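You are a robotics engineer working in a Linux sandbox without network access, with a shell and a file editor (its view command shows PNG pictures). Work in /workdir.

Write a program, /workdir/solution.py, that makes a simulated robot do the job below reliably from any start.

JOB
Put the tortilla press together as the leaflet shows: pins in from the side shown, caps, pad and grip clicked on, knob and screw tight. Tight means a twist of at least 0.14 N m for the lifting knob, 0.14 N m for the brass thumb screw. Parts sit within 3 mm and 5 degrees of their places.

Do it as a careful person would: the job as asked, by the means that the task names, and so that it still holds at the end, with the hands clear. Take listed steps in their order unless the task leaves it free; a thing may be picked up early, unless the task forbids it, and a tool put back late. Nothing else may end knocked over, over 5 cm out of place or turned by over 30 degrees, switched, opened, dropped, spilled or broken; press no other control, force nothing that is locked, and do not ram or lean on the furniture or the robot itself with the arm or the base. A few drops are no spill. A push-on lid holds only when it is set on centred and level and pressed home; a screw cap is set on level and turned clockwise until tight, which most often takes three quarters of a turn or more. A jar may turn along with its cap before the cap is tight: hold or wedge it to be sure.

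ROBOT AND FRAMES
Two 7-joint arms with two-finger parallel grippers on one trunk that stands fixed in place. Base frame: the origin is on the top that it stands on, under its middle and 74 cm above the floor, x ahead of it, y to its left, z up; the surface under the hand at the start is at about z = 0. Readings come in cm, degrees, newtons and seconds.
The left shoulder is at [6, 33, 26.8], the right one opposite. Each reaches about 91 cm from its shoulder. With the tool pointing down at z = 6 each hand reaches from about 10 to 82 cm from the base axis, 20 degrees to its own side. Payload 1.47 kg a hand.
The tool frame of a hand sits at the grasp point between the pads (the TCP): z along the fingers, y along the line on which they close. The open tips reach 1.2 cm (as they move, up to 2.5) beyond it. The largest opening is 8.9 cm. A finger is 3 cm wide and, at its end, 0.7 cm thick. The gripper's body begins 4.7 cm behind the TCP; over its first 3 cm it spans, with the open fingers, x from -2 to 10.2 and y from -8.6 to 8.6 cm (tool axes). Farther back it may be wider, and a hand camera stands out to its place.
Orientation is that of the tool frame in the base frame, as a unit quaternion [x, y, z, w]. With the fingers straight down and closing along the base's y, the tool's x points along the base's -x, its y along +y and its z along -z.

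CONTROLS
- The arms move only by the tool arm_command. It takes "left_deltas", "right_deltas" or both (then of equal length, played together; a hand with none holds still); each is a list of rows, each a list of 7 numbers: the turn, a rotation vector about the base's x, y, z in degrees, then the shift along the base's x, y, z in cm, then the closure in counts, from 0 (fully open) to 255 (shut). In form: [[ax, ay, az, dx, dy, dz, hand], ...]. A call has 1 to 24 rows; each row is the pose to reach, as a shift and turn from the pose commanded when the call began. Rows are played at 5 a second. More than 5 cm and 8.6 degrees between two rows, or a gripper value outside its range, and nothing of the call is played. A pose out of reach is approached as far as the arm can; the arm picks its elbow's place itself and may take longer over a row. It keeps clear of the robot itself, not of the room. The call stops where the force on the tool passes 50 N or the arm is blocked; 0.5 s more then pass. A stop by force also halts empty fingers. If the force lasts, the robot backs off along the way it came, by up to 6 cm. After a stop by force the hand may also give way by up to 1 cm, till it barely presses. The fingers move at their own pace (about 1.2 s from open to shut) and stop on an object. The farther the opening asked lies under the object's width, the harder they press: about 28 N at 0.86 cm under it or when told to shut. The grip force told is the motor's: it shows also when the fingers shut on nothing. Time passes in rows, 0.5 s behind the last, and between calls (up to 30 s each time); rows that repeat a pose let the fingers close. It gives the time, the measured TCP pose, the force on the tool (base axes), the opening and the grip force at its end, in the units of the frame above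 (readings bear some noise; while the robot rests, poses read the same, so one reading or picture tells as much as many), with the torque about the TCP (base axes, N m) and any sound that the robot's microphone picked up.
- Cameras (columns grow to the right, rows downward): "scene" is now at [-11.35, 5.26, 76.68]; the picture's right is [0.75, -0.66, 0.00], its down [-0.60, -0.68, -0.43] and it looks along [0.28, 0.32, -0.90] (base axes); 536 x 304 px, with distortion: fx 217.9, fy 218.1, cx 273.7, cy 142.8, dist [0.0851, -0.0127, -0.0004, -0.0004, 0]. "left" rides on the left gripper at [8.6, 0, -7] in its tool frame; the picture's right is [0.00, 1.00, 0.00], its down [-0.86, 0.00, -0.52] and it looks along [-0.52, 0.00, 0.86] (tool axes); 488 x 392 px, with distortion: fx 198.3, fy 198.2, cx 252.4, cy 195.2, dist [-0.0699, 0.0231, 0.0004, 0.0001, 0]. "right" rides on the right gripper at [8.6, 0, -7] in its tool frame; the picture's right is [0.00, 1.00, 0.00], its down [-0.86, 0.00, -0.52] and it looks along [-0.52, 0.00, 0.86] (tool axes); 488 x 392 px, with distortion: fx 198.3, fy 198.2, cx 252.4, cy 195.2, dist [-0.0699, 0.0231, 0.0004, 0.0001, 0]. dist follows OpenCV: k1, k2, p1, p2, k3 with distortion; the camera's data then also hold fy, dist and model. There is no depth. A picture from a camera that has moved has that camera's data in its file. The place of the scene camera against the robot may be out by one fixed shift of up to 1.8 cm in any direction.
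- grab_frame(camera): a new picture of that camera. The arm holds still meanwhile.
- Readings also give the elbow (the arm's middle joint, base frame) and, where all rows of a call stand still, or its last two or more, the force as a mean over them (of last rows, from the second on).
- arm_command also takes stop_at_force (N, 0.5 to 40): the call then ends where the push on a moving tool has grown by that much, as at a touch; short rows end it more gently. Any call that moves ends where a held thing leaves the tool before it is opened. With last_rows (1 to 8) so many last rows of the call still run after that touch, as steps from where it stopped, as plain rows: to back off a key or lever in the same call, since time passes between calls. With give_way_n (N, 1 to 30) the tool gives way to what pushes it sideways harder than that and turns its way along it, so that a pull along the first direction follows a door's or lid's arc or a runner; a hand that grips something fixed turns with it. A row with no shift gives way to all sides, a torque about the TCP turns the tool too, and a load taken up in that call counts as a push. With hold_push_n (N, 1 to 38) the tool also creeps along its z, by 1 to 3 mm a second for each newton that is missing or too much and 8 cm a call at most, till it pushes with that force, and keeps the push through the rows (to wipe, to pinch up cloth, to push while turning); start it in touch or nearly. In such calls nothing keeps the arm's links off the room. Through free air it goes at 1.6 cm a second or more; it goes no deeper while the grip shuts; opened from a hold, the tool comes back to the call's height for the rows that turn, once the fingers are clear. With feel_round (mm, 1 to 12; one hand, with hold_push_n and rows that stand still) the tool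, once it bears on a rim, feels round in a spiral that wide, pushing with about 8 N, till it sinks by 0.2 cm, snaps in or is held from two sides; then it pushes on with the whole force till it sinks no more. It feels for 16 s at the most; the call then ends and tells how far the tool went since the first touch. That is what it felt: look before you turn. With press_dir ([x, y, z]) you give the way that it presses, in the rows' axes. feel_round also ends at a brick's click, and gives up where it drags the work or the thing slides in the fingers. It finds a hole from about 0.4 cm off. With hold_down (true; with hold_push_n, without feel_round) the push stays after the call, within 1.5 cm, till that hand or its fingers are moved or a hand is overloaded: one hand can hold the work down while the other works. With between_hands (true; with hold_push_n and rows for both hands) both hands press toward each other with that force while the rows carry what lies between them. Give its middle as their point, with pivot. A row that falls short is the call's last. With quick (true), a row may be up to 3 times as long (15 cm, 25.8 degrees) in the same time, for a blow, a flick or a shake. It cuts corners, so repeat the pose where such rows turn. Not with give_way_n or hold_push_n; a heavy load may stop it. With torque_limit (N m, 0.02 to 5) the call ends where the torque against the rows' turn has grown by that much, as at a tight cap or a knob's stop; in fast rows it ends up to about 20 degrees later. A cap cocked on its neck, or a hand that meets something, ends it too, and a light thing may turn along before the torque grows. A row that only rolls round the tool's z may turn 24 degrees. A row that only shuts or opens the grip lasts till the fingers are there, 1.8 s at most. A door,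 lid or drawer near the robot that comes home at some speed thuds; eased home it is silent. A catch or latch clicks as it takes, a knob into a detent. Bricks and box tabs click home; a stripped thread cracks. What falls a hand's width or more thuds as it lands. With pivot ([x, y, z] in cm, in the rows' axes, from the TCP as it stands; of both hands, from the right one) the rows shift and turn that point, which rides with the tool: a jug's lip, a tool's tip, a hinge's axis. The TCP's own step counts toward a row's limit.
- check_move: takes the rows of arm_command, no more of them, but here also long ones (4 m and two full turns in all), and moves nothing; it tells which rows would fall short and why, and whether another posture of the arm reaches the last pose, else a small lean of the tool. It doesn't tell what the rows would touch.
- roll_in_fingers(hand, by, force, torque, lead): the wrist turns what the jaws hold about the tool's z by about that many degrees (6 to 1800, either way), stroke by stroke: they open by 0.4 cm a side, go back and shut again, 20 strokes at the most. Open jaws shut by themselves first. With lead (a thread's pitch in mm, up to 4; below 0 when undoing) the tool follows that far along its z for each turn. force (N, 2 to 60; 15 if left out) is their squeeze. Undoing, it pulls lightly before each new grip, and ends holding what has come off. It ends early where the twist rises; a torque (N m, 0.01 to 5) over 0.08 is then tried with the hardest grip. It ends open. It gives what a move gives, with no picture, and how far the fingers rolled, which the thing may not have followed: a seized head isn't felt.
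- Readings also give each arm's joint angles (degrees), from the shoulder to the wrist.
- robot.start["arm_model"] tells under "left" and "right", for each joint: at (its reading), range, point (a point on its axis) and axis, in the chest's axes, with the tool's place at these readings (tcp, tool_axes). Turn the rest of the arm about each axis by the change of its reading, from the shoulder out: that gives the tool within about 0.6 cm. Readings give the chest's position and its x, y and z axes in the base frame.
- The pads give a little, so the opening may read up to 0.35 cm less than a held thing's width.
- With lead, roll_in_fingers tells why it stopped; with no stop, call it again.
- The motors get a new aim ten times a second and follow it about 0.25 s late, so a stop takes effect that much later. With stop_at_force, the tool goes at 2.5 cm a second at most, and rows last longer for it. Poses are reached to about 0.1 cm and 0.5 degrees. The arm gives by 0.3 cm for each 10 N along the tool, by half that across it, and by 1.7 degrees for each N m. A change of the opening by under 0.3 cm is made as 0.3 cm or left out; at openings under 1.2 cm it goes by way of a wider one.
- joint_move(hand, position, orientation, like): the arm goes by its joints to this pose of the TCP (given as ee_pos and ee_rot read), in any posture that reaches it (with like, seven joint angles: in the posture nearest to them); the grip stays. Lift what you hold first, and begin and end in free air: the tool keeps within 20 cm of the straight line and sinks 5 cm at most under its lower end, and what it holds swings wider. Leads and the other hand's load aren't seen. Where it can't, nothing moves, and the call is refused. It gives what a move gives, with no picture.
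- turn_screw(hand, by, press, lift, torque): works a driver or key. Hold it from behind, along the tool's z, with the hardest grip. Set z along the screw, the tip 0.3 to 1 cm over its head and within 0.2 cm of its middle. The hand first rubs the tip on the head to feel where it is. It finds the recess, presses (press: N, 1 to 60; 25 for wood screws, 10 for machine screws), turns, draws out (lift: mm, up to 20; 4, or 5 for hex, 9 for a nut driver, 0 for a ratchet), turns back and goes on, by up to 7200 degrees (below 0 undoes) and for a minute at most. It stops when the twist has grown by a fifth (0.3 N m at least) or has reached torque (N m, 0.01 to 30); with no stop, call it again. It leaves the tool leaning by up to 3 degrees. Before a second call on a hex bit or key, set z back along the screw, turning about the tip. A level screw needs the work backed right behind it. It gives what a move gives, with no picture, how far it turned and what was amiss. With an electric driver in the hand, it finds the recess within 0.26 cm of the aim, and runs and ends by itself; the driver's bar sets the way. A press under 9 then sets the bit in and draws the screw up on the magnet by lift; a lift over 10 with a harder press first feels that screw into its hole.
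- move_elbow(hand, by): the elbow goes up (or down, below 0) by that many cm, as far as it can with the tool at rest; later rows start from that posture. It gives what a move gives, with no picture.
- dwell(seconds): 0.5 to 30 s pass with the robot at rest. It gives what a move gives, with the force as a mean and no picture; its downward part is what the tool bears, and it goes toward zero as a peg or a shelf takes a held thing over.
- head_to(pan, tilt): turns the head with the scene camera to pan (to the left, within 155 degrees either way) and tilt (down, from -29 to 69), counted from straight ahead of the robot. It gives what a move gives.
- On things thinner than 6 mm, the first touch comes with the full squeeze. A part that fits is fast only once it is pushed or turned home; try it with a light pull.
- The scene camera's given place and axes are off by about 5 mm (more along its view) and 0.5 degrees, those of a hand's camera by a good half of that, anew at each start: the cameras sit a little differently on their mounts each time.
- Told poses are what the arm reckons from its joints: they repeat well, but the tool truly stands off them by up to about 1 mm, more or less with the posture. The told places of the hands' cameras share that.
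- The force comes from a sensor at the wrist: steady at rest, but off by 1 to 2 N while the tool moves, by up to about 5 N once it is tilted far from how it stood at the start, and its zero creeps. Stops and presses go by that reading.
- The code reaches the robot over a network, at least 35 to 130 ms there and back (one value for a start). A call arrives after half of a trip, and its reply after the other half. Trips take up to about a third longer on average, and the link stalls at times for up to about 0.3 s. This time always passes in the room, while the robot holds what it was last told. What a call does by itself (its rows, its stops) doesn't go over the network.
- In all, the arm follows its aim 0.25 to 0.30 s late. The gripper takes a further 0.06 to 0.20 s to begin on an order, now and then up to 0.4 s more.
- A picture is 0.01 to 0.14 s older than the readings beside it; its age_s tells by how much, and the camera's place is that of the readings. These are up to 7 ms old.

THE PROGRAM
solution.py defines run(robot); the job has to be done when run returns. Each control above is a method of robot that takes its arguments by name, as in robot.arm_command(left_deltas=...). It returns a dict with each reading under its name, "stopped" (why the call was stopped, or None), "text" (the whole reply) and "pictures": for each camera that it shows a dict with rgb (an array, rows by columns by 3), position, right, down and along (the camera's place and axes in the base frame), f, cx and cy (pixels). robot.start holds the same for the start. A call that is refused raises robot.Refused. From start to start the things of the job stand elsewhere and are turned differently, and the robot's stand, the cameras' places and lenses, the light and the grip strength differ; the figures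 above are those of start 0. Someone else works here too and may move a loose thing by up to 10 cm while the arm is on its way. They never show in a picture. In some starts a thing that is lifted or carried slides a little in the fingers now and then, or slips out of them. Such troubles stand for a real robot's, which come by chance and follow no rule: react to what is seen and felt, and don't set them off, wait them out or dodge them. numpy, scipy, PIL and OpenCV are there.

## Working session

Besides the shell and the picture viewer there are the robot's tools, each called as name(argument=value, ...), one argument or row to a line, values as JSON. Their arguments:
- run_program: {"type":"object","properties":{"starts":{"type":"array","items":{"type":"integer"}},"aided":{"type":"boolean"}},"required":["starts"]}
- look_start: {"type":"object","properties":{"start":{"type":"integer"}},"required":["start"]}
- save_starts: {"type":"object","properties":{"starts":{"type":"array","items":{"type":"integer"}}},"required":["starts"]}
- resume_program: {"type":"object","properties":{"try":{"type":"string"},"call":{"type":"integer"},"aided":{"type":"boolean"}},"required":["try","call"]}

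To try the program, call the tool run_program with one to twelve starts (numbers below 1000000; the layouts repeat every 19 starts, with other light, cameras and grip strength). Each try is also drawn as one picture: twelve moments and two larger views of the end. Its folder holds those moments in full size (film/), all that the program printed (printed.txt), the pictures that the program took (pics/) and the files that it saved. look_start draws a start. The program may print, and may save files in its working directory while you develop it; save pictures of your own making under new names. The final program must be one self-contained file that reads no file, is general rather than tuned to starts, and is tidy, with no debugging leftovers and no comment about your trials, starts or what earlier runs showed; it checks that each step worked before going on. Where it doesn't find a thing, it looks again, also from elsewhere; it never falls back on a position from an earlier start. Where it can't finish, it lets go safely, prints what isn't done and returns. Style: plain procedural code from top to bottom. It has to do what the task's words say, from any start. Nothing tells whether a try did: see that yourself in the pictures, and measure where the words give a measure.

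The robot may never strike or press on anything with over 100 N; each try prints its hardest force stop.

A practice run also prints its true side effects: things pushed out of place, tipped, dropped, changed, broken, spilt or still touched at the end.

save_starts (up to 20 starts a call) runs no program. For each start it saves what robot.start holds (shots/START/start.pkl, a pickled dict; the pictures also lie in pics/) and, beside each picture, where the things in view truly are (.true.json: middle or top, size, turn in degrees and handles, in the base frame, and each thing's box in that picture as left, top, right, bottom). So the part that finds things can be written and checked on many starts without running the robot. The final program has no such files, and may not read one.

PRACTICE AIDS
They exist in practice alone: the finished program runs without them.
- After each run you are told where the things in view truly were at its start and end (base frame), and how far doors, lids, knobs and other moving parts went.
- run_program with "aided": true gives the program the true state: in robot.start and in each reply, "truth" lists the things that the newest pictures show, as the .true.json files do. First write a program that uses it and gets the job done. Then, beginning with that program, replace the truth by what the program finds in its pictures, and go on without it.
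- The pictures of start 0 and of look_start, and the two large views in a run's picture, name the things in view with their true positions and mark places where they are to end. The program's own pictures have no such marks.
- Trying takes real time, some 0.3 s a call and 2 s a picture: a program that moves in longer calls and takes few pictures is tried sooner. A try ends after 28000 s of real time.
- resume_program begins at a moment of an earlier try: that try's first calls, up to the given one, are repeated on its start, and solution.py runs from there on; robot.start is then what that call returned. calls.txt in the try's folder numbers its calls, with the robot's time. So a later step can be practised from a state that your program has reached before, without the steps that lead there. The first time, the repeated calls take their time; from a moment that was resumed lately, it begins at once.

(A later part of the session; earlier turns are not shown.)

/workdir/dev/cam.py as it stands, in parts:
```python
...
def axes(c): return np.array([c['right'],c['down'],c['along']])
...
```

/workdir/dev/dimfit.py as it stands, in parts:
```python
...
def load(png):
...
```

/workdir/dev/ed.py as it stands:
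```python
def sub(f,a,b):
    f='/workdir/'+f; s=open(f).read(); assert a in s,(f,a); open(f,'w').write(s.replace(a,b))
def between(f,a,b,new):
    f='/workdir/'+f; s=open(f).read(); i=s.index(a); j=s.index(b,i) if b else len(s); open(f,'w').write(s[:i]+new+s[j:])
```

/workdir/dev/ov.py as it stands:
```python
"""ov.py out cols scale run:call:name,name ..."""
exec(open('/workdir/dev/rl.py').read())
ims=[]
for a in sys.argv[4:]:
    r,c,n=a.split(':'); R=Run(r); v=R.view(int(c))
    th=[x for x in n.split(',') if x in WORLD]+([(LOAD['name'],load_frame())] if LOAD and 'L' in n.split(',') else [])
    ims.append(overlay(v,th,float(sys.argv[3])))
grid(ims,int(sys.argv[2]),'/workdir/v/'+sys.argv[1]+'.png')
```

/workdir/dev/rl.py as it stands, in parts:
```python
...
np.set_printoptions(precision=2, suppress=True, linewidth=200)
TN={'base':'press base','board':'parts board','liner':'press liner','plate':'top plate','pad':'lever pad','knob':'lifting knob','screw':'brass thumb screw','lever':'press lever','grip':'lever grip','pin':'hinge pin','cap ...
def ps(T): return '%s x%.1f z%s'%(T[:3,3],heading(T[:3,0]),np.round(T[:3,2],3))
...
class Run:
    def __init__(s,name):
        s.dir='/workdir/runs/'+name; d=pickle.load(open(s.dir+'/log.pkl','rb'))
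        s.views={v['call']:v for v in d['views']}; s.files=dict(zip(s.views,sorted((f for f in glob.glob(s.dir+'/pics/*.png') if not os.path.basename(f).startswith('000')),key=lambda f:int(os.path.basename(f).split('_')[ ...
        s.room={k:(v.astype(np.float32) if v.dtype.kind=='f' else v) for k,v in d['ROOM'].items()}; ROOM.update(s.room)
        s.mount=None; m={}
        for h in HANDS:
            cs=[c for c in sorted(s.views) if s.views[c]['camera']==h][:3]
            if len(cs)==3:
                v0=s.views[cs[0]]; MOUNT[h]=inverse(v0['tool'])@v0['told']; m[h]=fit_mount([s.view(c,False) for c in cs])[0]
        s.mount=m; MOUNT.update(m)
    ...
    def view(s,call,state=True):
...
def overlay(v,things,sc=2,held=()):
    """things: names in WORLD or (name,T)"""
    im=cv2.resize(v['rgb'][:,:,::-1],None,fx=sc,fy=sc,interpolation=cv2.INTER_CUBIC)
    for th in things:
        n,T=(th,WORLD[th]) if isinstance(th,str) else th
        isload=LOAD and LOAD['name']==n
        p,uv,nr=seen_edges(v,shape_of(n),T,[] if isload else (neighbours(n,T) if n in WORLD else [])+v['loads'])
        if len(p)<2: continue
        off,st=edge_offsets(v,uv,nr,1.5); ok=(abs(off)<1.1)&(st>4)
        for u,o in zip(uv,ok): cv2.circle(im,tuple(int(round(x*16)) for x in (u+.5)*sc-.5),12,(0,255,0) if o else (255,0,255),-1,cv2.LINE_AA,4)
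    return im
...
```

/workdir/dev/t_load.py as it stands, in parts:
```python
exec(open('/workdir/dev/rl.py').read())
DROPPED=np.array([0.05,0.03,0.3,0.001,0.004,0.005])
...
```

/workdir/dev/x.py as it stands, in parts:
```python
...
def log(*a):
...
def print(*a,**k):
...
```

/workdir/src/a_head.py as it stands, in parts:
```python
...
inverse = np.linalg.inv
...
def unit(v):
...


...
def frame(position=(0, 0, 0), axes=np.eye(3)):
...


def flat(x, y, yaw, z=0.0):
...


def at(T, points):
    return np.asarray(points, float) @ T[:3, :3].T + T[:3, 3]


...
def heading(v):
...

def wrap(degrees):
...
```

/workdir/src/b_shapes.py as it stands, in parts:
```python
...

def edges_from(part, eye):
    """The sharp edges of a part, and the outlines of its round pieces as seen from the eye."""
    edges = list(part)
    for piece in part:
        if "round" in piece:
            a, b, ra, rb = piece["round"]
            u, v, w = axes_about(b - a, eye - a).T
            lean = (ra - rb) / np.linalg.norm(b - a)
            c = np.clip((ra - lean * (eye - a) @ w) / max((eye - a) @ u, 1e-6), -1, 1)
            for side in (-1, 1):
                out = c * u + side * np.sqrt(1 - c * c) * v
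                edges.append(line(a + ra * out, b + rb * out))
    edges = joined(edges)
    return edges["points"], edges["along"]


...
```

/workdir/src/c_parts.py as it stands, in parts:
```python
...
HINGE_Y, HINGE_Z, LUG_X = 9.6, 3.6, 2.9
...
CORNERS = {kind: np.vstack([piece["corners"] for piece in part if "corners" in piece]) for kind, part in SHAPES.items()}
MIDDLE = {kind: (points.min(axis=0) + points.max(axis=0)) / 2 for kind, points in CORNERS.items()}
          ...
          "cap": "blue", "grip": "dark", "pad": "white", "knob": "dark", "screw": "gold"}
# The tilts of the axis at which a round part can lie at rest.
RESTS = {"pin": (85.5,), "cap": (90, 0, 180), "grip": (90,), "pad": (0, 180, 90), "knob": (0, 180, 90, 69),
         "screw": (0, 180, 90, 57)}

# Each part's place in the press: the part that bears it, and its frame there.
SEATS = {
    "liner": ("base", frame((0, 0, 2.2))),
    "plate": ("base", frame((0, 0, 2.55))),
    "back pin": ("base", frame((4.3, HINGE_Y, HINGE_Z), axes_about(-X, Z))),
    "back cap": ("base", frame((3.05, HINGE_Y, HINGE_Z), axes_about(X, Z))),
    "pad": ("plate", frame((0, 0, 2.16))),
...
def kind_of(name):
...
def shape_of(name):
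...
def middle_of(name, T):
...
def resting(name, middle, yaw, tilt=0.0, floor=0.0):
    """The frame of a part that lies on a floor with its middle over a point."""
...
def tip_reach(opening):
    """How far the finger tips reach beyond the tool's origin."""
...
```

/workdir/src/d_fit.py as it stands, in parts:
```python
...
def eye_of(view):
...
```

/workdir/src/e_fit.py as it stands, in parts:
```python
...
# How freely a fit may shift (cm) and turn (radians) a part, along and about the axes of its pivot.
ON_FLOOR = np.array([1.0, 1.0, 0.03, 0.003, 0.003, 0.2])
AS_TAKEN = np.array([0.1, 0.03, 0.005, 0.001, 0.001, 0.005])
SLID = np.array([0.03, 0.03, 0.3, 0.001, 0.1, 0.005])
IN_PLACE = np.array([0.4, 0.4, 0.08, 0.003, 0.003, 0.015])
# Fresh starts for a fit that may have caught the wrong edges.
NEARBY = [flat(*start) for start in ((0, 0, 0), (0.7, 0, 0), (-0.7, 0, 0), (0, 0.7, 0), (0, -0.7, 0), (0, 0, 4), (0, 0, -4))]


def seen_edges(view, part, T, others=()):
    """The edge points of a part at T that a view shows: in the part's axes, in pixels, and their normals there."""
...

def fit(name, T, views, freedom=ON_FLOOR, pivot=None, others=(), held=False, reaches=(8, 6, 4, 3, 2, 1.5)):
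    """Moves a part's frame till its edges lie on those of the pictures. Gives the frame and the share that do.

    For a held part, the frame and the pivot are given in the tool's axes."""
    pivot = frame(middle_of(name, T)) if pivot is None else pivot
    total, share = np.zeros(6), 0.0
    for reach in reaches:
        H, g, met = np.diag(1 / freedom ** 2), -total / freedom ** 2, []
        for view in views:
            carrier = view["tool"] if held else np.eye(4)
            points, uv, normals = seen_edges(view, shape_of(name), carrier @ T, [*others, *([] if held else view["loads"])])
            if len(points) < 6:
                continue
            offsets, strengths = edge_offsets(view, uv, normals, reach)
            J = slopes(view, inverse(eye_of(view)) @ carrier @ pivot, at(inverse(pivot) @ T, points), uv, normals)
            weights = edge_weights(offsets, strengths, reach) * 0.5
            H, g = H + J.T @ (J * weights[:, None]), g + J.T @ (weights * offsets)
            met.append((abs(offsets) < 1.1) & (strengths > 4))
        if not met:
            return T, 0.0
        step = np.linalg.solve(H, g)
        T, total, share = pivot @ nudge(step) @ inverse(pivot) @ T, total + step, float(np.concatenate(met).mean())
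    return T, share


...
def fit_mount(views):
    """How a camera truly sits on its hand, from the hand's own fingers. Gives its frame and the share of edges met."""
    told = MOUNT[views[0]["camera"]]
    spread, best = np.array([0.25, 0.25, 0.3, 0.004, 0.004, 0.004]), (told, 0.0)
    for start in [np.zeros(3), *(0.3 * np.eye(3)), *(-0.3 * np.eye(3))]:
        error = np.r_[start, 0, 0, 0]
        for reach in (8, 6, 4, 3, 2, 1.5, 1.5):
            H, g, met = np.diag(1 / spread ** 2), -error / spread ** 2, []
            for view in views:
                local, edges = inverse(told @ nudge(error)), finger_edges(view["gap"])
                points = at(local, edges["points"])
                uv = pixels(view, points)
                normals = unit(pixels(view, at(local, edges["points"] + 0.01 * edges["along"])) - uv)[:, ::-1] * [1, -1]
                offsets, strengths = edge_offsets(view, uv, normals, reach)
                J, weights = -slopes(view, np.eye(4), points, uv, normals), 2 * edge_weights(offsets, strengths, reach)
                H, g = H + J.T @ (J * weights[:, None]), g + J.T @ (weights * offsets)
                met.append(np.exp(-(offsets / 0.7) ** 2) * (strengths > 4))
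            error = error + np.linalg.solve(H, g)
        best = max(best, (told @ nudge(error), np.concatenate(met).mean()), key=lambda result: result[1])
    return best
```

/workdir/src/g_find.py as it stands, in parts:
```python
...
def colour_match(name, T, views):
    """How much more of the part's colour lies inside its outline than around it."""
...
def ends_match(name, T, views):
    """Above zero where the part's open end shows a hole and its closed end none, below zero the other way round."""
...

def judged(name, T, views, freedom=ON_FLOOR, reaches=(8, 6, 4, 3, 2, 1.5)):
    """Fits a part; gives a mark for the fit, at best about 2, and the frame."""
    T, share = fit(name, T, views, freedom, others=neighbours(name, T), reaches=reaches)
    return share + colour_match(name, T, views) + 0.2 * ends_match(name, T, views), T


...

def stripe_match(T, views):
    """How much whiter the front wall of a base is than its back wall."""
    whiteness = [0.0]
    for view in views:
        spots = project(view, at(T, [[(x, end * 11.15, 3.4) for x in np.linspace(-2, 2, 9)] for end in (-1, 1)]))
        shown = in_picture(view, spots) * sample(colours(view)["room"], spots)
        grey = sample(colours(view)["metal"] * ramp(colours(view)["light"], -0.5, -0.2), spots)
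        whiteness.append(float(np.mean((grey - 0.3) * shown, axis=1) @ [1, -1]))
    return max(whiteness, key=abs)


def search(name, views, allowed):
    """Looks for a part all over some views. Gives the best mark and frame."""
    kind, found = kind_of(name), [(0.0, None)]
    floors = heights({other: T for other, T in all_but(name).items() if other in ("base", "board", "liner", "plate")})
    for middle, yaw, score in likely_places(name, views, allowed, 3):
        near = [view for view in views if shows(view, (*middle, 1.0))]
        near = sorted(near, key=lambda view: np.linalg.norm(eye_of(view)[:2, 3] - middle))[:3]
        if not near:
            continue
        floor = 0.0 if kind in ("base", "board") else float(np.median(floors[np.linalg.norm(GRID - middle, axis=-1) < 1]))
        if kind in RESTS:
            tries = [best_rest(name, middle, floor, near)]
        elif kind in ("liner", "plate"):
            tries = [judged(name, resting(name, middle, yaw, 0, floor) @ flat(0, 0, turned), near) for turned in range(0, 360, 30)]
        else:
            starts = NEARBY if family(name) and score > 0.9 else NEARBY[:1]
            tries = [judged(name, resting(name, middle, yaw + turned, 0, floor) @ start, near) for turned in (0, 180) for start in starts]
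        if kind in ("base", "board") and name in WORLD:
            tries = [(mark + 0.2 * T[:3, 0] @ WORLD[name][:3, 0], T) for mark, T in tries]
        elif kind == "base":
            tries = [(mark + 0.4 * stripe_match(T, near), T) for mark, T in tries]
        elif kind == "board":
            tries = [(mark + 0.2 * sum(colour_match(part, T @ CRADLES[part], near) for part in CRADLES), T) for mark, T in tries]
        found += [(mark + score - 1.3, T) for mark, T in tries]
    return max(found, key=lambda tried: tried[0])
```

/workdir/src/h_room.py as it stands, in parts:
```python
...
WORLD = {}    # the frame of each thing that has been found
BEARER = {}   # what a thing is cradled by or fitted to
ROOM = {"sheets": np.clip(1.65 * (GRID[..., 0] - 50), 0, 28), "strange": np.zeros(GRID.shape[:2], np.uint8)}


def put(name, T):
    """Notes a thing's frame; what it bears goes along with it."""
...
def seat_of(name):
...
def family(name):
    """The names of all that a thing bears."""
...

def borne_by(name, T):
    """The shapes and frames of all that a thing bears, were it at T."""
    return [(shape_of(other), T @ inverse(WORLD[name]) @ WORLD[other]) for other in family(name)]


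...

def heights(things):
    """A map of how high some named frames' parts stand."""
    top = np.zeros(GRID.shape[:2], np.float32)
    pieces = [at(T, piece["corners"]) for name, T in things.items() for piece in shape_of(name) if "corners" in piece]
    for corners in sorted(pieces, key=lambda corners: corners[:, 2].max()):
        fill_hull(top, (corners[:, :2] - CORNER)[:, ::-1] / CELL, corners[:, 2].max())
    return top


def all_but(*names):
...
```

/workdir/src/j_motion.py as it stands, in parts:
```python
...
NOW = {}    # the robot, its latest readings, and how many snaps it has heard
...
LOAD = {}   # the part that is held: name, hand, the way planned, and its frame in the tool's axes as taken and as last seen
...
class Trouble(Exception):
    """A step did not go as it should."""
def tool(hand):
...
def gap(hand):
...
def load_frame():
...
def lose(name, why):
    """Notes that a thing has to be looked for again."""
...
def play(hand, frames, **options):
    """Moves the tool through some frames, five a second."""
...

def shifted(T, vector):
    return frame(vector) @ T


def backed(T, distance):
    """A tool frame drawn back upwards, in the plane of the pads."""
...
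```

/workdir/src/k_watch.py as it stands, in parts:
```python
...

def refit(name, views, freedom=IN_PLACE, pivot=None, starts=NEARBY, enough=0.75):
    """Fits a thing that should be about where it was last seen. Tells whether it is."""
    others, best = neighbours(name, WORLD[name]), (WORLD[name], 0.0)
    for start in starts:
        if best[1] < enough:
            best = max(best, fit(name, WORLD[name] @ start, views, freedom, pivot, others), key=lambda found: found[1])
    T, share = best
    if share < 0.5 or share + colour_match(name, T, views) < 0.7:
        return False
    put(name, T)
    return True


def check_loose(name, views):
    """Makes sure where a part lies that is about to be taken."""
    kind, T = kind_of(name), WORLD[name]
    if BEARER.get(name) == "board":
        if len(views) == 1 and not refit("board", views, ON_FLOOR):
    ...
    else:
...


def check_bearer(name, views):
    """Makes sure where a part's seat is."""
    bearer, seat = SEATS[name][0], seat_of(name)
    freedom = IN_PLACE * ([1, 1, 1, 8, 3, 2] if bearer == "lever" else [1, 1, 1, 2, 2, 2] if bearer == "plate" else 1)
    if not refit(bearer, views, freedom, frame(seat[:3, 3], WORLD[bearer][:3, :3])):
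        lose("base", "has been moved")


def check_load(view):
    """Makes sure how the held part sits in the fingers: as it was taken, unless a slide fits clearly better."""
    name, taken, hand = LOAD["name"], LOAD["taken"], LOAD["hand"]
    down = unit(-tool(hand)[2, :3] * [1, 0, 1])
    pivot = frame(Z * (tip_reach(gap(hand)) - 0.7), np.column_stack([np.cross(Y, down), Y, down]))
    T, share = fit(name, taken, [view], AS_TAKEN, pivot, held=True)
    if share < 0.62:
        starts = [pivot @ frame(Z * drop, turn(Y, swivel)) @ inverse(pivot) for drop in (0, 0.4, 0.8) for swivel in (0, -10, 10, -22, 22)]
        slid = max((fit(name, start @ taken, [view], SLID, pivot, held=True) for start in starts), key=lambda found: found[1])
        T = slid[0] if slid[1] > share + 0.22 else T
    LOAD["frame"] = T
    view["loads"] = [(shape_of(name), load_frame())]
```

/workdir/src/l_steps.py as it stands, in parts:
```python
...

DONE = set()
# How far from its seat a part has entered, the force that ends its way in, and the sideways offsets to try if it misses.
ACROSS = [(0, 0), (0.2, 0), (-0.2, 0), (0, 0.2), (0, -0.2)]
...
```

```bash
cd /workdir && cp -r src old/src_027 && cat > /tmp/p.py <<'E'
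exec(open('/workdir/dev/ed.py').read())
# shapes
sub('src/b_shapes.py','''def edges_from(part, eye):''','''def placed(part, T):
    """A part's pieces in those axes in which its frame is T."""
    pieces = []
    for piece in part:
        pieces.append({"points": at(T, piece["points"]), "along": piece["along"] @ T[:3, :3].T})
        if "planes" in piece:
            normals = piece["planes"][:, :3] @ T[:3, :3].T
            pieces[-1].update(planes=np.c_[normals, piece["planes"][:, 3] + normals @ T[:3, 3]], corners=at(T, piece["corners"]))
        if "round" in piece:
            pieces[-1]["round"] = (*at(T, piece["round"][:2]), *piece["round"][2:])
    return pieces


def edges_from(part, eye):''')
sub('src/c_parts.py','''# The tilts of the axis at which a round part can lie at rest.
RESTS = {"pin": (85.5,), "cap": (90, 0, 180), "grip": (90,), "pad": (0, 180, 90), "knob": (0, 180, 90, 69),
         "screw": (0, 180, 90, 57)}
''','''BULK = {**MIDDLE, "knob": 2.0 * Z, "screw": 1.95 * Z}   # the middle of what shows most
# The tilts of the axis at which a round part can lie at rest, and some at which it may lean on something.
RESTS = {"pin": (85.5,), "cap": (90, 0, 180), "grip": (90,), "pad": (0, 180, 90), "knob": (0, 180, 90, 69),
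         "screw": (0, 180, 90, 57)}
LEANS = {"pin": (68, 103), "grip": (68, 112)}
''')
between('src/e_fit.py','ON_FLOOR =','# Fresh starts','''ON_FLOOR = np.array([1.0, 1.0, 0.03, 0.003, 0.003, 0.2])
ANYHOW = np.array([1.0, 1.0, 0.6, 0.2, 0.2, 0.2])
AS_TAKEN = np.array([0.1, 0.03, 0.005, 0.001, 0.001, 0.005])
SLID = np.array([0.05, 0.03, 0.3, 0.001, 0.004, 0.005])
IN_PLACE = np.array([0.4, 0.4, 0.08, 0.003, 0.003, 0.015])
# How far (pixels) the rounds of a fit look for edges.
WIDE, NARROW = (8, 6, 4, 3, 2, 1.5), (4, 3, 2, 1.5)
''')
between('src/e_fit.py','def fit(name','    total, share =','''def fit(part, T, views, freedom, pivot, reaches, others=(), held=False):
    """Moves a part's frame till its edges lie on those of the pictures. Gives the frame and the share that do.

    For a held part, the frame and the pivot are given in the tool's axes."""
''')
sub('src/e_fit.py','seen_edges(view, shape_of(name), carrier @ T','seen_edges(view, part, carrier @ T')
sub('src/e_fit.py','for reach in (8, 6, 4, 3, 2, 1.5, 1.5):','for reach in (*WIDE, 1.5):')
between('src/g_find.py','def judged(','def stripe_match','''def fit_thing(name, T, views, freedom=ON_FLOOR, pivot=None, reaches=WIDE, whole=True):
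    """Fits a thing among its neighbours; if whole, together with the parts that are known to be fast on it."""
    riders = [other for other in family(name) if whole and other in DONE]
    part = shape_of(name) + [piece for other in riders for piece in placed(shape_of(other), inverse(WORLD[name]) @ WORLD[other])]
    pivot = frame(middle_of(name, T)) if pivot is None else pivot
    return fit(part, T, views, freedom, pivot, reaches, neighbours(name, T, riders))


def mark_of(name, T, views, share):
    return share + colour_match(name, T, views) + 0.2 * ends_match(name, T, views)


def judged(name, T, views, freedom=ON_FLOOR, reaches=WIDE):
    """Fits a thing; gives a mark for the fit, at best about 2, and the frame."""
    T, share = fit_thing(name, T, views, freedom, reaches=reaches)
    return mark_of(name, T, views, share), T


def best_rest(name, point, floor, views):
    """Tries all the ways in which a round part can lie where the views show it at a point. Gives the best mark and frame."""
    kind, sight = kind_of(name), point - np.mean([eye_of(view)[:3, 3] for view in views], axis=0)
    tries = []
    for tilt in RESTS[kind] + LEANS.get(kind, ()):
        for yaw in [0] if tilt in (0, 180) else range(0, 360, 30):
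            T = resting(name, point, yaw, tilt, floor)
            bulk = at(T, BULK[kind])
            T = shifted(T, point + sight * (bulk[2] - point[2]) / sight[2] - bulk)
            T, share = fit(shape_of(name), T, views, ON_FLOOR, frame(at(T, BULK[kind])), (8, 5, 3))
            tries.append((share + colour_match(name, T, views) + (tilt in (0, 180)), tilt, T))
    found = []
    for _, tilt, T in sorted(tries, key=lambda tried: -tried[0])[:7]:
        if tilt in RESTS[kind]:
            found.append(judged(name, T, views, reaches=NARROW))
        mark, T = judged(name, T, views, ANYHOW)
        if len(views) > 1 and at(T, CORNERS[kind])[:, 2].min() > -0.2:
            found.append((mark - 0.2, T))
    return max(found, key=lambda tried: tried[0], default=(0.0, None))


''')
sub('src/g_find.py','tries = [best_rest(name, middle, floor, near)]','tries = [best_rest(name, np.r_[middle, 1.6], floor, near)]')
between('src/h_room.py','def borne_by','def heights','''def borne_by(name, T, but=()):
    """The shapes and frames of what a thing bears, were it at T."""
    return [(shape_of(other), T @ inverse(WORLD[name]) @ WORLD[other]) for other in family(name) if other not in but]


def neighbours(name, T, but=()):
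    """The shapes and frames of what may hide a thing, were it at T."""
    return borne_by(name, T, but) + [(shape_of(other), place) for other, place in all_but(name, *family(name)).items()
                                     if np.linalg.norm(middle_of(other, place) - middle_of(name, T)) < 22]


''')
sub('src/h_room.py','BEARER = {}   # what a thing is cradled by or fitted to\n','BEARER = {}   # what a thing is cradled by or fitted to\nDONE = set()  # the parts that are home and checked\n')
sub('src/l_steps.py','DONE = set()\n','')
sub('src/j_motion.py','''def shifted(T, vector):
    return frame(vector) @ T


''','')
sub('src/a_head.py','''def at(T, points):''','''def shifted(T, vector):
    return frame(vector) @ T


def at(T, points):''')
between('src/k_watch.py','def refit(','def check_loose','''def refit(name, views, freedom=IN_PLACE, pivot=None, starts=NEARBY, enough=0.72):
    """Fits a thing that should be about where it was last seen. Tells whether it is."""
    best = (WORLD[name], 0.0)
    for start in starts:
        if best[1] < enough:
            best = max(best, fit_thing(name, WORLD[name] @ start, views, freedom, pivot), key=lambda found: found[1])
    T, share = best
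    if share < 0.5 or share + colour_match(name, T, views) < 0.6:
        return False
    put(name, T)
    return True


''')
between('src/k_watch.py','def check_bearer','','''def check_bearer(name, views):
    """Makes sure where a part's seat is: first by the whole press, then by the seat's bearer alone."""
    bearer = SEATS[name][0]
    if not refit("base", views, IN_PLACE, frame(seat_of(name)[:3, 3], WORLD["base"][:3, :3])):
        lose("base", "has been moved")
    hinge = WORLD[bearer] if bearer == "lever" else frame(seat_of(name)[:3, 3], WORLD[bearer][:3, :3])
    put(bearer, fit_thing(bearer, WORLD[bearer], views, PLAY[bearer], hinge, WIDE[1:] if bearer == "lever" else NARROW, False)[0])


def check_load(view):
    """Makes sure how the held part sits in the fingers: as it was taken, unless it has clearly slid down."""
    name, hand = LOAD["name"], LOAD["hand"]
    down = unit(-tool(hand)[2, :3] * [1, 0, 1])
    pivot = frame(Z * (tip_reach(gap(hand)) - 0.7), np.column_stack([np.cross(Y, down), Y, down]))
    squashed = np.diag([1, min(1, gap(hand) / 2.12) if name == "grip" else 1, 1, 1])
    fits = [fit(shape_of(name), shifted(squashed @ LOAD["taken"], down * drop), [view], SLID if drop else AS_TAKEN, pivot, NARROW, held=True)
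            for drop in (0, 0.3, 0.6, 0.9, 1.2)]
    T, share = max(fits[1:], key=lambda found: found[1])
    if share < fits[0][1] + (0.22 if kind_of(name) in ("pin", "screw") else 0.13):
        T, share = fits[0]
    if share < 0.48 - 0.03 * NOW["troubles"]:
        LOAD["misses"] = np.inf
        raise Trouble("the %s has turned in the fingers" % name)
    T = inverse(squashed) @ T
    LOAD["frame"] = frame(T[:3, 3], Rotation.from_matrix(T[:3, :3]).as_matrix())
    view["loads"] = [(shape_of(name), load_frame())]
''')
sub('src/e_fit.py','# How far (pixels)','''PLAY = {"base": np.array([0.15, 0.15, 0.08, 0.003, 0.003, 0.01]), "plate": np.array([0.2, 0.15, 0.08, 0.006, 0.006, 0.02]),
        "lever": np.array([0.15, 0.1, 0.06, 0.008, 0.006, 0.025])}
# How far (pixels)''')
sub('dev/rl.py',"(neighbours(n,T) if n in WORLD else [])","(neighbours(n,T) if n in WORLD else [])")
E
python3 /tmp/p.py && cat > dev/t_bearer.py <<'E'
"""Offline: check_bearer on all logged views in which it was used; state = the state before the view."""
exec(open('/workdir/dev/rl.py').read())
import re
rows=[]
_ft=fit_thing
LAST=[]
def fit_thing(*a,**k):
    r=_ft(*a,**k); LAST.append(r[1]); return r
for r in sys.argv[1:]:
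    R=Run(r); lines=open(R.dir+'/log.txt').read().split('\n')
    calls={}
    for l in lines:
        m=re.match(r'\s*(\d+) +[\d.]+ +refit (base|plate|lever) (\w+) share ([\d.]+).*ERR \[([^\]]*)\] yaw (\S+)',l)
        if m and int(m[1]) not in calls: calls[int(m[1])]=(m[2],np.array(m[5].split(),float),float(m[6]))
    for c,(b,old,oy) in calls.items():
        if c not in R.views: continue
        name=[n for cc,n,st in R.states if cc<c][-1]
        if SEATS[name][0]!=b: continue
        v=R.view(c); LAST.clear(); t0=time.time()
        if LOAD:
            try: check_load(v)
            except Trouble as e: print(r,c,e)
        try: check_bearer(name,[v]); ok=True
        except Trouble: ok=False
        T=WORLD[b]; ts=[t for t in NOW['truth'] if t['name']==TN[b]]
        if not ts: continue
        e=middle_of(b,T)-ts[0]['centre']; ey=wrap(heading(T[:3,0])-ts[0]['yaw'])
        rows.append((r,c,name,b,ok,max(LAST[:-1] or LAST),LAST[-1],len(LAST),e,ey,old,oy,time.time()-t0,colour_match('base',WORLD['base'],[v])))
pickle.dump(rows,open('/tmp/rows_%s.pkl'%sys.argv[1],'wb'))
E
(python3 dev/t_bearer.py 027_start0 027_start4 027_start5 027_start1 & python3 dev/t_bearer.py 027_start6 027_start7 027_start9 027_start11; wait) 2>&1 | tail -30
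cat > dev/t_bearer2.py <<'E'
import pickle,numpy as np
np.set_printoptions(precision=2,suppress=True)
rows=pickle.load(open('/tmp/rows_027_start0.pkl','rb'))+pickle.load(open('/tmp/rows_027_start6.pkl','rb'))
for n in dict.fromkeys(x[2] for x in rows):
    rs=[x for x in rows if x[2]==n]; P=lambda f,q=(50,90,100):np.percentile([f(x) for x in rs],q)
    print('%-10s %3d'%(n,len(rs)),'share',P(lambda x:x[5],(0,10,50)),'fine',P(lambda x:x[6],(0,50)),'new',P(lambda x:np.linalg.norm(x[8][:2])),P(lambda x:abs(x[9])),'old',P(lambda x:np.linalg.norm(x[10][:2])),P(lambda x:abs(x[11])),'t',P(lambda x:x[12],(50,100)))
for x in rows:
    if not x[4] or np.linalg.norm(x[8][:2])>0.32: print(x[0],x[1],x[2],x[4],'%.2f %.2f'%x[5:7],x[8],'%.1f'%x[9],x[10],'col %.2f'%x[13])
E
python3 dev/t_bearer2.py
```

```text
027_start4 398 the grip has turned in the fingers
027_start4 400 the grip has turned in the fingers
027_start4 403 the grip has turned in the fingers
027_start4 479 the grip has turned in the fingers
liner       28 share [0.66 0.76 0.83] fine [0.65 0.83] new [0.08 0.16 0.18] [0.45 0.57 0.68] old [0.08 0.14 0.17] [0.4 0.6 0.7] t [0.11 0.29]
plate       27 share [0.61 0.71 0.82] fine [0.69 0.85] new [0.1  0.14 0.17] [0.5  0.72 0.81] old [0.1  0.13 0.17] [0.5  0.74 0.8 ] t [0.18 0.82]
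back pin    36 share [0.62 0.67 0.79] fine [0.61 0.82] new [0.09 0.14 0.16] [0.33 0.55 1.08] old [0.11 0.16 0.2 ] [0.4 0.8 1.4] t [0.11 1.  ]
back cap    41 share [0.57 0.7  0.78] fine [0.74 0.89] new [0.1  0.17 0.22] [0.26 0.53 0.76] old [0.11 0.25 0.47] [0.3 0.7 2.2] t [0.14 0.67]
pad         21 share [0.6  0.65 0.78] fine [0.85 0.89] new [0.05 0.12 0.18] [0.26 0.4  0.63] old [0.05 0.13 0.18] [0.3 0.4 0.8] t [0.19 0.87]
knob        42 share [0.53 0.59 0.71] fine [0.53 0.86] new [0.06 0.11 0.14] [0.31 0.63 1.23] old [0.06 0.12 0.14] [0.3  0.69 0.9 ] t [0.83 0.96]
screw       42 share [0.58 0.62 0.71] fine [0.79 0.88] new [0.07 0.15 0.18] [0.27 0.75 0.87] old [0.07 0.14 0.18] [0.3  0.79 0.9 ] t [0.95 1.12]
lever       35 share [0.65 0.68 0.78] fine [0.41 0.82] new [0.14 0.66 0.7 ] [0.23 0.81 2.55] old [0.13 0.5  1.48] [0.3  0.92 1.9 ] t [0.24 1.17]
front pin   35 share [0.37 0.54 0.61] fine [0.48 0.79] new [0.15 0.68 0.71] [0.37 1.35 1.61] old [0.15 0.68 0.74] [0.4 0.9 1.6] t [0.5  1.32]
front cap   25 share [0.53 0.56 0.6 ] fine [0.62 0.82] new [0.1  0.23 0.52] [0.21 0.49 0.85] old [0.1  0.17 0.2 ] [0.4 0.7 1.1] t [0.96 1.6 ]
grip        41 share [0.58 0.62 0.66] fine [0.35 0.84] new [0.12 0.53 0.85] [0.47 1.08 2.54] old [0.09 0.18 0.73] [0.3 0.8 1. ] t [0.69 1.24]
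027_start4 342 front pin False 0.37 0.48 [-0.05 -0.04  0.24] -0.3 [-0.03 -0.15  0.24] col 0.56
027_start4 398 grip True 0.68 0.49 [-0.15 -0.55  0.04] 1.8 [0.02 0.02 0.05] col 0.48
027_start4 481 grip True 0.64 0.52 [-0.08 -0.49  0.  ] -2.5 [ 0.61 -0.41  0.06] col 0.46
027_start5 257 lever True 0.76 0.91 [ 0.11 -0.7   0.24] 0.1 [-0.01 -1.32  0.24] col 0.84
027_start5 259 lever True 0.70 0.59 [ 0.11 -0.63  0.24] 0.4 [-0.   -1.39  0.24] col 0.87
027_start5 268 lever True 0.71 0.71 [ 0.06 -0.63  0.24] 0.1 [ 0.07 -1.48  0.24] col 0.81
027_start5 282 front pin True 0.54 0.66 [ 0.22 -0.61  0.24] 0.8 [ 0.33 -0.66  0.24] col 0.66
027_start5 287 front pin True 0.65 0.74 [ 0.26 -0.55  0.24] 0.9 [0.25 0.03 0.24] col 0.65
027_start5 338 lever True 0.69 0.71 [ 0.05 -0.66  0.24] 0.0 [ 0.03 -0.03  0.24] col 0.72
027_start5 351 front pin True 0.60 0.68 [ 0.33 -0.6   0.24] 1.1 [ 0.23 -0.65  0.24] col 0.75
027_start5 378 lever True 0.66 0.71 [-0.01 -0.65  0.24] 0.5 [-0.03 -0.01  0.24] col 0.82
027_start5 390 front pin True 0.61 0.73 [ 0.26 -0.59  0.24] 1.6 [ 0.15 -0.65  0.24] col 0.74
027_start5 392 front pin True 0.56 0.60 [ 0.26 -0.66  0.24] 1.6 [0.06 0.05 0.24] col 0.62
027_start5 417 lever True 0.68 0.72 [-0.01 -0.65  0.24] 0.2 [-0.05 -0.03  0.24] col 0.80
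027_start5 430 front pin True 0.62 0.67 [ 0.25 -0.59  0.24] 1.4 [ 0.17 -0.68  0.24] col 0.74
027_start5 432 front pin True 0.55 0.50 [ 0.26 -0.63  0.24] 1.5 [0.08 0.03 0.24] col 0.62
027_start5 455 lever True 0.68 0.73 [ 0.05 -0.66  0.24] -0.2 [-0.   -0.04  0.24] col 0.79
027_start5 465 lever True 0.76 0.90 [ 0.06 -0.68  0.24] 0.1 [ 0.05 -0.68  0.24] col 0.00
027_start5 467 lever True 0.72 0.60 [ 0.06 -0.62  0.24] -0.3 [ 0.09 -0.07  0.24] col 0.80
027_start5 476 lever True 0.70 0.74 [ 0.03 -0.61  0.24] -0.1 [-0.01  0.    0.24] col 0.63
027_start5 488 front pin True 0.58 0.64 [ 0.33 -0.6   0.24] 1.2 [ 0.17 -0.66  0.24] col 0.56
027_start5 490 front pin True 0.53 0.55 [ 0.26 -0.65  0.24] 0.9 [0.11 0.04 0.24] col 0.58
027_start5 511 front cap True 0.60 0.62 [-0.03 -0.51  0.24] 0.2 [-0.16  0.04  0.24] col 0.52
027_start5 522 front cap True 0.67 0.73 [-0.01 -0.52  0.24] -0.0 [-0.06 -0.09  0.24] col 0.27
027_start5 548 grip True 0.65 0.76 [ 0.05 -0.35  0.11] -0.1 [-0.03 -0.26  0.04] col 0.54
027_start5 562 grip True 0.67 0.51 [ 0.61 -0.6   0.04] 0.7 [ 0.02 -0.11 -0.01] col 0.50
027_start5 595 grip True 0.65 0.68 [ 0.18 -0.5  -0.03] -1.0 [ 0.03 -0.13 -0.03] col 0.54
027_start5 597 grip True 0.63 0.77 [ 0.13 -0.54 -0.05] -0.8 [ 0.1  -0.06 -0.05] col 0.44
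027_start5 625 grip True 0.62 0.64 [ 0.2  -0.52 -0.06] -1.3 [ 0.04 -0.07 -0.09] col 0.53
027_start5 627 grip True 0.63 0.75 [ 0.14 -0.48 -0.1 ] -1.0 [ 0.06 -0.03 -0.09] col 0.50
```

```bash
cd /workdir && cat > /tmp/a.py <<'E'
exec(open('/workdir/dev/rl.py').read())
for r in ['027_start%d'%s for s in (0,4,5,6,7,9,11)]:
    d=pickle.load(open('runs/'+r+'/log.pkl','rb')); last=None; out=[]
    for v in d['views']:
        st=v['state']; tr={t['name']:t for t in st['NOW'].get('truth') or []}
        if 'press base' not in tr: continue
        b=tr['press base']; B=flat(b['centre'][0],b['centre'][1],b['yaw']); s=''
        for n in ('plate','lever'):
            if TN[n] in tr and st['BEARER'].get(n)=='base':
                t=tr[TN[n]]; e=at(inverse(B),t['centre'])-middle_of(n,SEATS[n][1])
                s+=' %s(%.1f,%.1f,%.0f)'%(n[0],e[0],e[1],wrap(t['yaw']-b['yaw']))
        s=s.replace('-0.0','0').replace('0.0','0')
        key=(tuple(b['centre'][:2]),b['yaw'],s)
        if key!=last and s: out.append('%d:%s,%s,%d%s'%(v['call'],*b['centre'][:2],b['yaw'],s))
        last=key
    print(r,' | '.join(out[::max(1,len(out)//14)]+out[-1:]))
E
python3 /tmp/a.py
```

```text
027_start0 75:36.5,37.1,-92 p(-0.1,0,1) | 100:36.5,37.1,-92 p(0,0,1) | 134:36.5,37.1,-91 p(0,0,0) | 162:36.5,37.1,-91 p(0,0.1,0) | 207:36.5,37.1,-91 p(0,0,0) | 216:36.5,37.1,-91 p(0.1,-0.1,-1) | 228:36.5,37.1,-91 p(0,0,0) | 254:36.5,37.1,-91 p(0.1,-0.1,-1) | 263:36.5,37.1,-91 p(0,-0.1,-1) | 276:36.5,37.1,-91 p(-0.1,0,-1) | 309:36.5,37.1,-91 p(-0.1,0,-1) l(0,0,0) | 337:36.5,37.1,-91 p(-0.1,0,-1) l(0,0.1,0) | 378:36.5,37.2,-93 p(-0.2,-0.1,-1) l(0,0.1,1) | 403:36.5,37.2,-93 p(-0.2,-0.1,-1) l(0,0,1) | 419:36.5,37.2,-93 p(-0.2,-0.1,-1) l(0,-0.1,0) | 427:36.5,37.2,-93 p(0,0,0) l(0.1,0,0) | 427:36.5,37.2,-93 p(0,0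,0) l(0.1,0,0)
027_start4 84:38.2,27.4,81 p(0.1,-0.2,-1) | 115:38.2,27.4,81 p(0.1,-0.1,-1) | 158:38.2,27.4,81 p(0.1,0,-1) | 188:38.2,27.4,81 p(0.3,0,1) | 214:38.2,27.4,81 p(0.1,0,-1) | 224:38.2,27.4,81 p(-0.1,0.1,0) | 247:38.2,27.4,81 p(-0.1,0.1,-1) | 255:38.2,27.4,81 p(-0.3,0.1,-2) | 267:38.2,27.4,81 p(-0.4,0.1,-3) | 327:38.2,27.4,81 p(-0.4,0.1,-3) l(-0.1,0.1,0) | 353:38.2,27.4,81 p(-0.4,0.1,-3) l(-0.1,0.1,1) | 388:38.2,27.4,81 p(-0.4,0.1,-3) l(-0.1,0.1,0) | 398:38.2,27.4,81 p(-0.4,0.1,-3) l(0.5,0,-3) | 403:38.2,27.4,81 p(-0.4,0.1,-3) l(0.4,0,-3) | 406:38.2,27.4,81 p(-0.4,0.1,-3) l(0.2,0,-1) | 406:38.2,27.4,81 p(-0.4,0.1,-3) l(0.2,0,-1)
027_start5 71:35.5,47.5,180 p(0,-0.1,0) | 97:35.5,47.5,180 p(0,0,0) | 130:35.5,47.4,-180 p(0,-0.1,0) | 163:35.5,47.4,-180 p(-0.1,-0.2,0) | 189:35.5,47.4,-180 p(0,-0.2,-1) | 199:35.5,47.4,-180 p(-0.1,0,0) | 229:35.5,47.4,-180 p(0,0,0) | 241:35.5,47.4,-180 p(-0.1,0,0) | 268:35.5,47.4,-180 p(-0.1,0,0) l(-0.1,1.1,0) | 298:35.4,47.4,-179 p(-0.1,0,0) l(-0.1,1.1,1) | 401:35.3,47.4,-178 p(0,0,0) l(-0.1,1.1,1) | 441:35.2,47.4,-177 p(0,0,0) l(-0.1,1.0,1) | 457:35.2,47.4,-177 p(0,0,0) | 476:35.2,47.4,-177 p(0,0,0) l(-0.1,-0.1,1) | 500:35.2,47.4,-177 p(0,0,0) l(-0.1,0,1) | 534:35.2,47.5,-177 p(0,0,0) l(-0.1,0,0) | 562:35.2,47.5,-177 p(0,0,0) l(0.3,0.1,-2) | 639:35.2,47.5,-177 p(0,0,0) l(0.2,0,-1) | 639:35.2,47.5,-177 p(0,0,0) l(0.2,0,-1)
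027_start6 72:34.6,30.3,-93 p(0,-0.1,0) | 202:34.6,30.3,-93 p(0,0,0) | 230:34.6,30.3,-93 p(-0.2,-0.1,-1) | 242:34.6,30.3,-93 p(-0.2,0,-1) | 265:34.6,30.3,-93 p(-0.2,-0.1,-1) | 274:34.6,30.3,-93 p(-0.2,-0.1,-2) | 287:34.6,30.3,-93 p(-0.3,-0.1,-1) | 312:34.6,30.3,-93 p(-0.3,-0.1,-1) l(-0.2,0,0) | 379:34.6,30.4,-94 p(-0.2,-0.1,-1) l(-0.1,0,1) | 417:34.6,30.4,-94 p(-0.2,-0.1,-1) l(0,-0.1,1) | 430:34.6,30.4,-94 p(0,-0.1,0) l(0.2,-0.1,0) | 430:34.6,30.4,-94 p(0,-0.1,0) l(0.2,-0.1,0)
027_start7 83:37.2,37.7,85 p(0.1,-0.2,0) | 108:37.2,37.7,85 p(0.1,0,-1) | 161:37.2,37.7,85 p(0.1,0,0) | 171:37.2,37.7,85 p(0.1,-0.1,0) | 189:37.2,37.7,85 p(0.1,-0.1,-1) | 197:37.2,37.7,85 p(0,0,-1) | 207:37.2,37.7,85 p(-0.2,0,-1) | 227:37.2,37.7,85 p(-0.1,0,-2) | 237:37.2,37.7,85 p(0,0,-1) | 247:37.2,37.7,85 p(0.1,-0.1,0) | 271:37.2,37.7,85 p(0.1,-0.1,0) l(0,-0.1,-1) | 294:37.2,37.7,85 p(0.1,-0.1,0) l(0.1,0,-1) | 352:37.2,37.7,85 p(0.1,-0.1,0) l(0,-0.1,-1) | 365:37.2,37.7,85 p(0.1,-0.1,0) l(-0.1,0,0) | 365:37.2,37.7,85 p(0.1,-0.1,0) l(-0.1,0,0)
027_start9 82:33.0,10.8,-94 p(0.1,0,0) | 222:33.0,10.8,-94 p(0.2,0,0) | 246:33.0,10.8,-94 p(0.1,0,0) | 255:33.0,10.8,-94 p(-0.1,0,-1) | 302:33.0,10.8,-94 p(-0.2,0,-2) | 312:33.0,10.8,-94 p(-0.2,-0.1,-1) | 336:33.0,10.8,-94 p(-0.2,-0.1,-1) l(-0.1,0,1) | 359:33.0,10.7,-94 p(-0.3,-0.1,-1) l(-0.2,0,1) | 395:33.0,10.8,-94 p(-0.2,-0.1,-1) l(-0.1,0,1) | 395:33.0,10.8,-94 p(-0.2,-0.1,-1) l(-0.1,0,1)
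027_start11 91:31.3,17.7,-101 p(0,-0.1,-1) | 150:31.3,17.7,-102 p(0,-0.2,0) | 185:31.3,17.7,-101 p(0,-0.1,0) | 222:31.3,17.7,-101 p(-0.1,0,-1) | 256:31.3,17.7,-101 p(-0.2,-0.1,-2) | 268:31.3,17.7,-101 p(-0.3,0,-2) | 391:31.3,17.7,-101 p(-0.3,-0.1,-2) | 422:31.3,17.7,-101 p(-0.3,-0.1,-2) l(-0.1,0,1) | 484:31.3,17.7,-102 p(-0.3,-0.1,-1) l(-0.1,-0.1,2) | 508:31.3,17.7,-102 p(-0.3,-0.1,-1) l(-0.1,-0.1,1) | 521:31.3,17.7,-102 p(-0.3,-0.1,-1) l(-0.1,-0.1,0) | 521:31.3,17.7,-102 p(-0.3,-0.1,-1) l(-0.1,-0.1,0)
```

```bash
cd /workdir && cat > /tmp/p.py <<'E'
exec(open('/workdir/dev/ed.py').read())
between('src/k_watch.py','def check_bearer','def check_load','''def check_bearer(name, views):
    """Makes sure where a part's seat is: first by the whole press, then by the seat's bearer, which has some play."""
    for other in SEATS:
        if other in DONE:
            put(other, seat_of(other))
    bearer, pivot = SEATS[name][0], frame(seat_of(name)[:3, 3], WORLD["base"][:3, :3])
    if not refit("base", views, IN_PLACE, pivot):
        lose("base", "has been moved")
    if bearer == "base":
        put(bearer, fit_thing(bearer, WORLD[bearer], views, IN_PLACE / 2, pivot, NARROW, whole=False)[0])
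    else:
        hinge = WORLD["base"] @ frame((0, HINGE_Y if bearer == "plate" else -HINGE_Y, HINGE_Z))
        refit(bearer, views, HINGED, hinge, [flat(0, 0, yaw) for yaw in (0, 2, -2)])


''')
between('src/e_fit.py','PLAY =','# How far (pixels)','''HINGED = np.array([0.12, 0.12, 0.06, 0.005, 0.005, 0.03])
''')
sub('src/k_watch.py','fit_thing(name, WORLD[name] @ start, views, freedom, pivot)','fit_thing(name, WORLD[name] @ start, views, freedom, pivot)')
sub('dev/t_bearer.py',"max(LAST[:-1] or LAST),LAST[-1]","max(LAST[0:1]+[s for n,s in LAST2 if n=='base'][:-1 if b=='base' else None]),max([s for n,s in LAST2 if n==b][-1 if b=='base' else 0:] or [0])")
sub('dev/t_bearer.py',"LAST.append(r[1]); return r","LAST.append(r[1]); LAST2.append((a[0],r[1])); return r")
sub('dev/t_bearer.py',"LAST=[]","LAST=[];LAST2=[]")
sub('dev/t_bearer.py',"LAST.clear();","LAST.clear(); LAST2.clear();")
E
python3 /tmp/p.py; (python3 dev/t_bearer.py 027_start0 027_start4 027_start5 027_start1 & python3 dev/t_bearer.py 027_start6 027_start7 027_start9 027_start11; wait) 2>&1 | tail -30;python3 dev/t_bearer2.py
```

```text
027_start4 398 the grip has turned in the fingers
027_start4 400 the grip has turned in the fingers
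027_start4 403 the grip has turned in the fingers
027_start4 479 the grip has turned in the fingers
liner       28 share [0.66 0.76 0.83] fine [0.65 0.83] new [0.08 0.15 0.17] [0.46 0.57 0.74] old [0.08 0.14 0.17] [0.4 0.6 0.7] t [0.11 0.3 ]
plate       27 share [0.58 0.71 0.84] fine [0.69 0.83] new [0.1  0.14 0.18] [0.45 0.7  0.78] old [0.1  0.13 0.17] [0.5  0.74 0.8 ] t [0.19 0.89]
back pin    36 share [0.62 0.67 0.76] fine [0.6  0.79] new [0.09 0.14 0.16] [0.31 0.54 1.05] old [0.11 0.16 0.2 ] [0.4 0.8 1.4] t [0.12 1.03]
back cap    41 share [0.67 0.69 0.77] fine [0.71 0.88] new [0.1  0.17 0.23] [0.25 0.52 0.7 ] old [0.11 0.25 0.47] [0.3 0.7 2.2] t [0.15 0.72]
pad         21 share [0.7  0.77 0.83] fine [0.82 0.89] new [0.05 0.13 0.18] [0.23 0.35 0.63] old [0.05 0.13 0.18] [0.3 0.4 0.8] t [0.21 0.91]
knob        42 share [0.59 0.61 0.76] fine [0.8  0.87] new [0.06 0.11 0.16] [0.29 0.57 0.84] old [0.06 0.12 0.14] [0.3  0.69 0.9 ] t [0.23 1.  ]
screw       42 share [0.49 0.63 0.73] fine [0.   0.87] new [0.06 0.16 0.26] [0.28 0.7  0.9 ] old [0.07 0.14 0.18] [0.3  0.79 0.9 ] t [0.26 1.11]
lever       35 share [0.65 0.7  0.75] fine [0.47 0.81] new [0.15 0.44 0.54] [0.53 2.47 3.35] old [0.13 0.5  1.48] [0.3  0.92 1.9 ] t [0.26 1.17]
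front pin   35 share [0.33 0.48 0.67] fine [0.19 0.75] new [0.14 0.38 1.48] [0.34 1.4  1.86] old [0.15 0.68 0.74] [0.4 0.9 1.6] t [0.46 1.15]
front cap   25 share [0.52 0.55 0.63] fine [0.75 0.83] new [0.09 0.16 0.18] [0.3  0.64 1.14] old [0.1  0.17 0.2 ] [0.4 0.7 1.1] t [0.97 1.62]
grip        41 share [0.57 0.59 0.71] fine [0.49 0.83] new [0.11 0.28 0.58] [0.4  1.36 1.92] old [0.09 0.18 0.73] [0.3 0.8 1. ] t [0.67 1.39]
027_start4 281 lever True 0.70 0.61 [-0.2  -0.46  0.24] -2.9 [-0.09 -0.19  0.24] col -0.07
027_start4 318 lever True 0.67 0.51 [-0.24 -0.47  0.24] -3.1 [-0.17 -0.05  0.24] col 0.22
027_start4 320 lever True 0.65 0.47 [-0.24 -0.47  0.24] -3.2 [-0.18 -0.05  0.24] col 0.15
027_start4 327 lever True 0.76 0.67 [-0.19 -0.5   0.24] -3.4 [-0.05 -0.04  0.24] col -0.06
027_start4 342 front pin False 0.45 0.33 [-0.05 -0.04  0.24] -0.3 [-0.03 -0.15  0.24] col 0.51
027_start4 344 front pin False 0.46 0.24 [-0.03 -0.15  0.24] 0.1 [-0.11 -0.18  0.24] col 0.51
027_start4 398 grip True 0.68 0.49 [-0.12 -0.57  0.04] 1.9 [0.02 0.02 0.05] col 0.66
027_start4 481 grip True 0.71 0.80 [-0.04 -0.34  0.05] -0.4 [ 0.61 -0.41  0.06] col 0.76
027_start5 282 front pin False 0.33 0.19 [ 0.07 -1.48  0.24] -0.0 [ 0.33 -0.66  0.24] col 0.08
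027_start5 564 grip True 0.70 0.73 [ 0.28 -0.18  0.08] 0.9 [ 0.07 -0.1  -0.01] col 0.87
027_start6 305 lever True 0.77 0.68 [-0.05  0.32  0.24] -0.7 [-0.05  0.22  0.24] col 0.12
027_start6 331 front pin True 0.55 0.49 [-0.06  0.34  0.24] -1.9 [0.02 0.38 0.24] col 0.39
027_start6 333 front pin True 0.52 0.71 [0.05 0.43 0.24] 1.7 [0.   0.2  0.24] col 0.25
027_start9 312 screw False 0.49 0.00 [-0.08 -0.25  0.03] 0.9 [-0.06  0.04  0.  ] col 0.64
027_start9 351 front pin False 0.46 0.28 [-0.07 -0.03  0.24] -0.1 [-0.04 -0.02  0.24] col 0.45
027_start11 404 lever True 0.75 0.81 [0.01 0.36 0.24] -0.6 [-0.01  0.21  0.24] col 0.00
027_start11 406 lever True 0.70 0.68 [0.04 0.34 0.24] -1.1 [0.02 0.21 0.24] col -0.00
027_start11 422 lever True 0.78 0.74 [-0.02  0.33  0.24] -1.8 [-0.1   0.02  0.24] col 0.20
027_start11 436 front pin True 0.57 0.53 [-0.07  0.41  0.24] -1.4 [-0.04  0.21  0.24] col 0.36
027_start11 438 front pin True 0.52 0.41 [-0.06  0.42  0.24] -1.8 [-0.04  0.16  0.24] col 0.27
```

```bash
cd /workdir && grep "refit base" runs/027_start5/log.txt | head -16 | sed -E 's/  +/ /g' | cut -c1-150; python3 dev/ov.py a 3 1.2 027_start4:281:base,plate,L 027_start4:342:base,plate,lever,L 027_start6:331:base,plate,lever,L  027_start9:351:base,plate,lever,L 027_start11:438:base,plate,lever,L 027_start9:312:base,plate,knob,screw
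```

```text
 36 74.6 refit base True share 0.83 col 0.67 [35.5 47.33 0. ] x179.9 z[0. 0. 1.] ERR [ 0. -0.17 0.24] yaw -0.1
 38 77.3 refit base True share 0.81 col 0.60 [35.5 47.34 0. ] x179.9 z[0. 0. 1.] ERR [ 0. -0.16 0.24] yaw -0.1
 47 89.4 refit base True share 0.86 col 0.41 [35.47 47.33 0. ] x179.9 z[0. 0. 1.] ERR [-0.03 -0.17 0.24] yaw -0.1
 59 105.8 refit base True share 0.86 col 0.87 [35.49 47.59 0. ] x179.8 z[0. 0. 1.] ERR [-0.01 0.09 0.24] yaw -0.2
 61 108.3 refit base True share 0.89 col 0.81 [35.49 47.59 0. ] x179.8 z[0. 0. 1.] ERR [-0.01 0.09 0.24] yaw -0.2
 71 122.1 refit base True share 0.89 col 0.82 [35.51 47.58 0. ] x179.8 z[0. 0. 1.] ERR [0.01 0.08 0.24] yaw -0.2
 85 144.1 refit base True share 0.79 col 0.69 [35.64 47.64 0. ] x179.6 z[0. 0. 1.] ERR [0.14 0.14 0.24] yaw -0.4
 87 146.7 refit base True share 0.68 col 0.69 [35.54 47.57 0. ] x-179.9 z[0. 0. 1.] ERR [0.04 0.07 0.24] yaw 0.1
 97 162.9 refit base True share 0.84 col 0.72 [35.65 47.5 0. ] x179.6 z[0. 0. 1.] ERR [0.15 0. 0.24] yaw -0.4
 111 181.4 refit base True share 0.79 col 0.62 [35.45 47.47 0. ] x179.7 z[0. 0. 1.] ERR [-0.05 -0.03 0.24] yaw -0.3
 113 183.8 refit base True share 0.81 col 0.64 [35.48 47.45 0. ] x179.6 z[0. 0. 1.] ERR [-0.02 -0.05 0.24] yaw -0.4
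 119 194.5 refit base True share 0.73 col 0.74 [35.55 47.03 0. ] x179.5 z[0. 0. 1.] ERR [ 0.05 -0.47 0.24] yaw -0.5
 257 693.9 refit base True share 0.79 col 0.00 [35.49 46.08 0. ] x180.0 z[0. 0. 1.] ERR [-0.01 -1.32 0.24] yaw -0.0
 259 696.6 refit base True share 0.62 col 0.46 [35.5 46.01 0. ] x179.9 z[0. 0. 1.] ERR [-0. -1.39 0.24] yaw -0.1
 268 710.0 refit base True share 0.55 col 0.22 [35.57 45.92 0. ] x180.0 z[0. 0. 1.] ERR [ 0.07 -1.48 0.24] yaw -0.0
 282 735.4 refit base True share 0.53 col 0.60 [35.83 46.74 0. ] x-178.7 z[0. 0. 1.] ERR [ 0.33 -0.66 0.24] yaw 1.3
```

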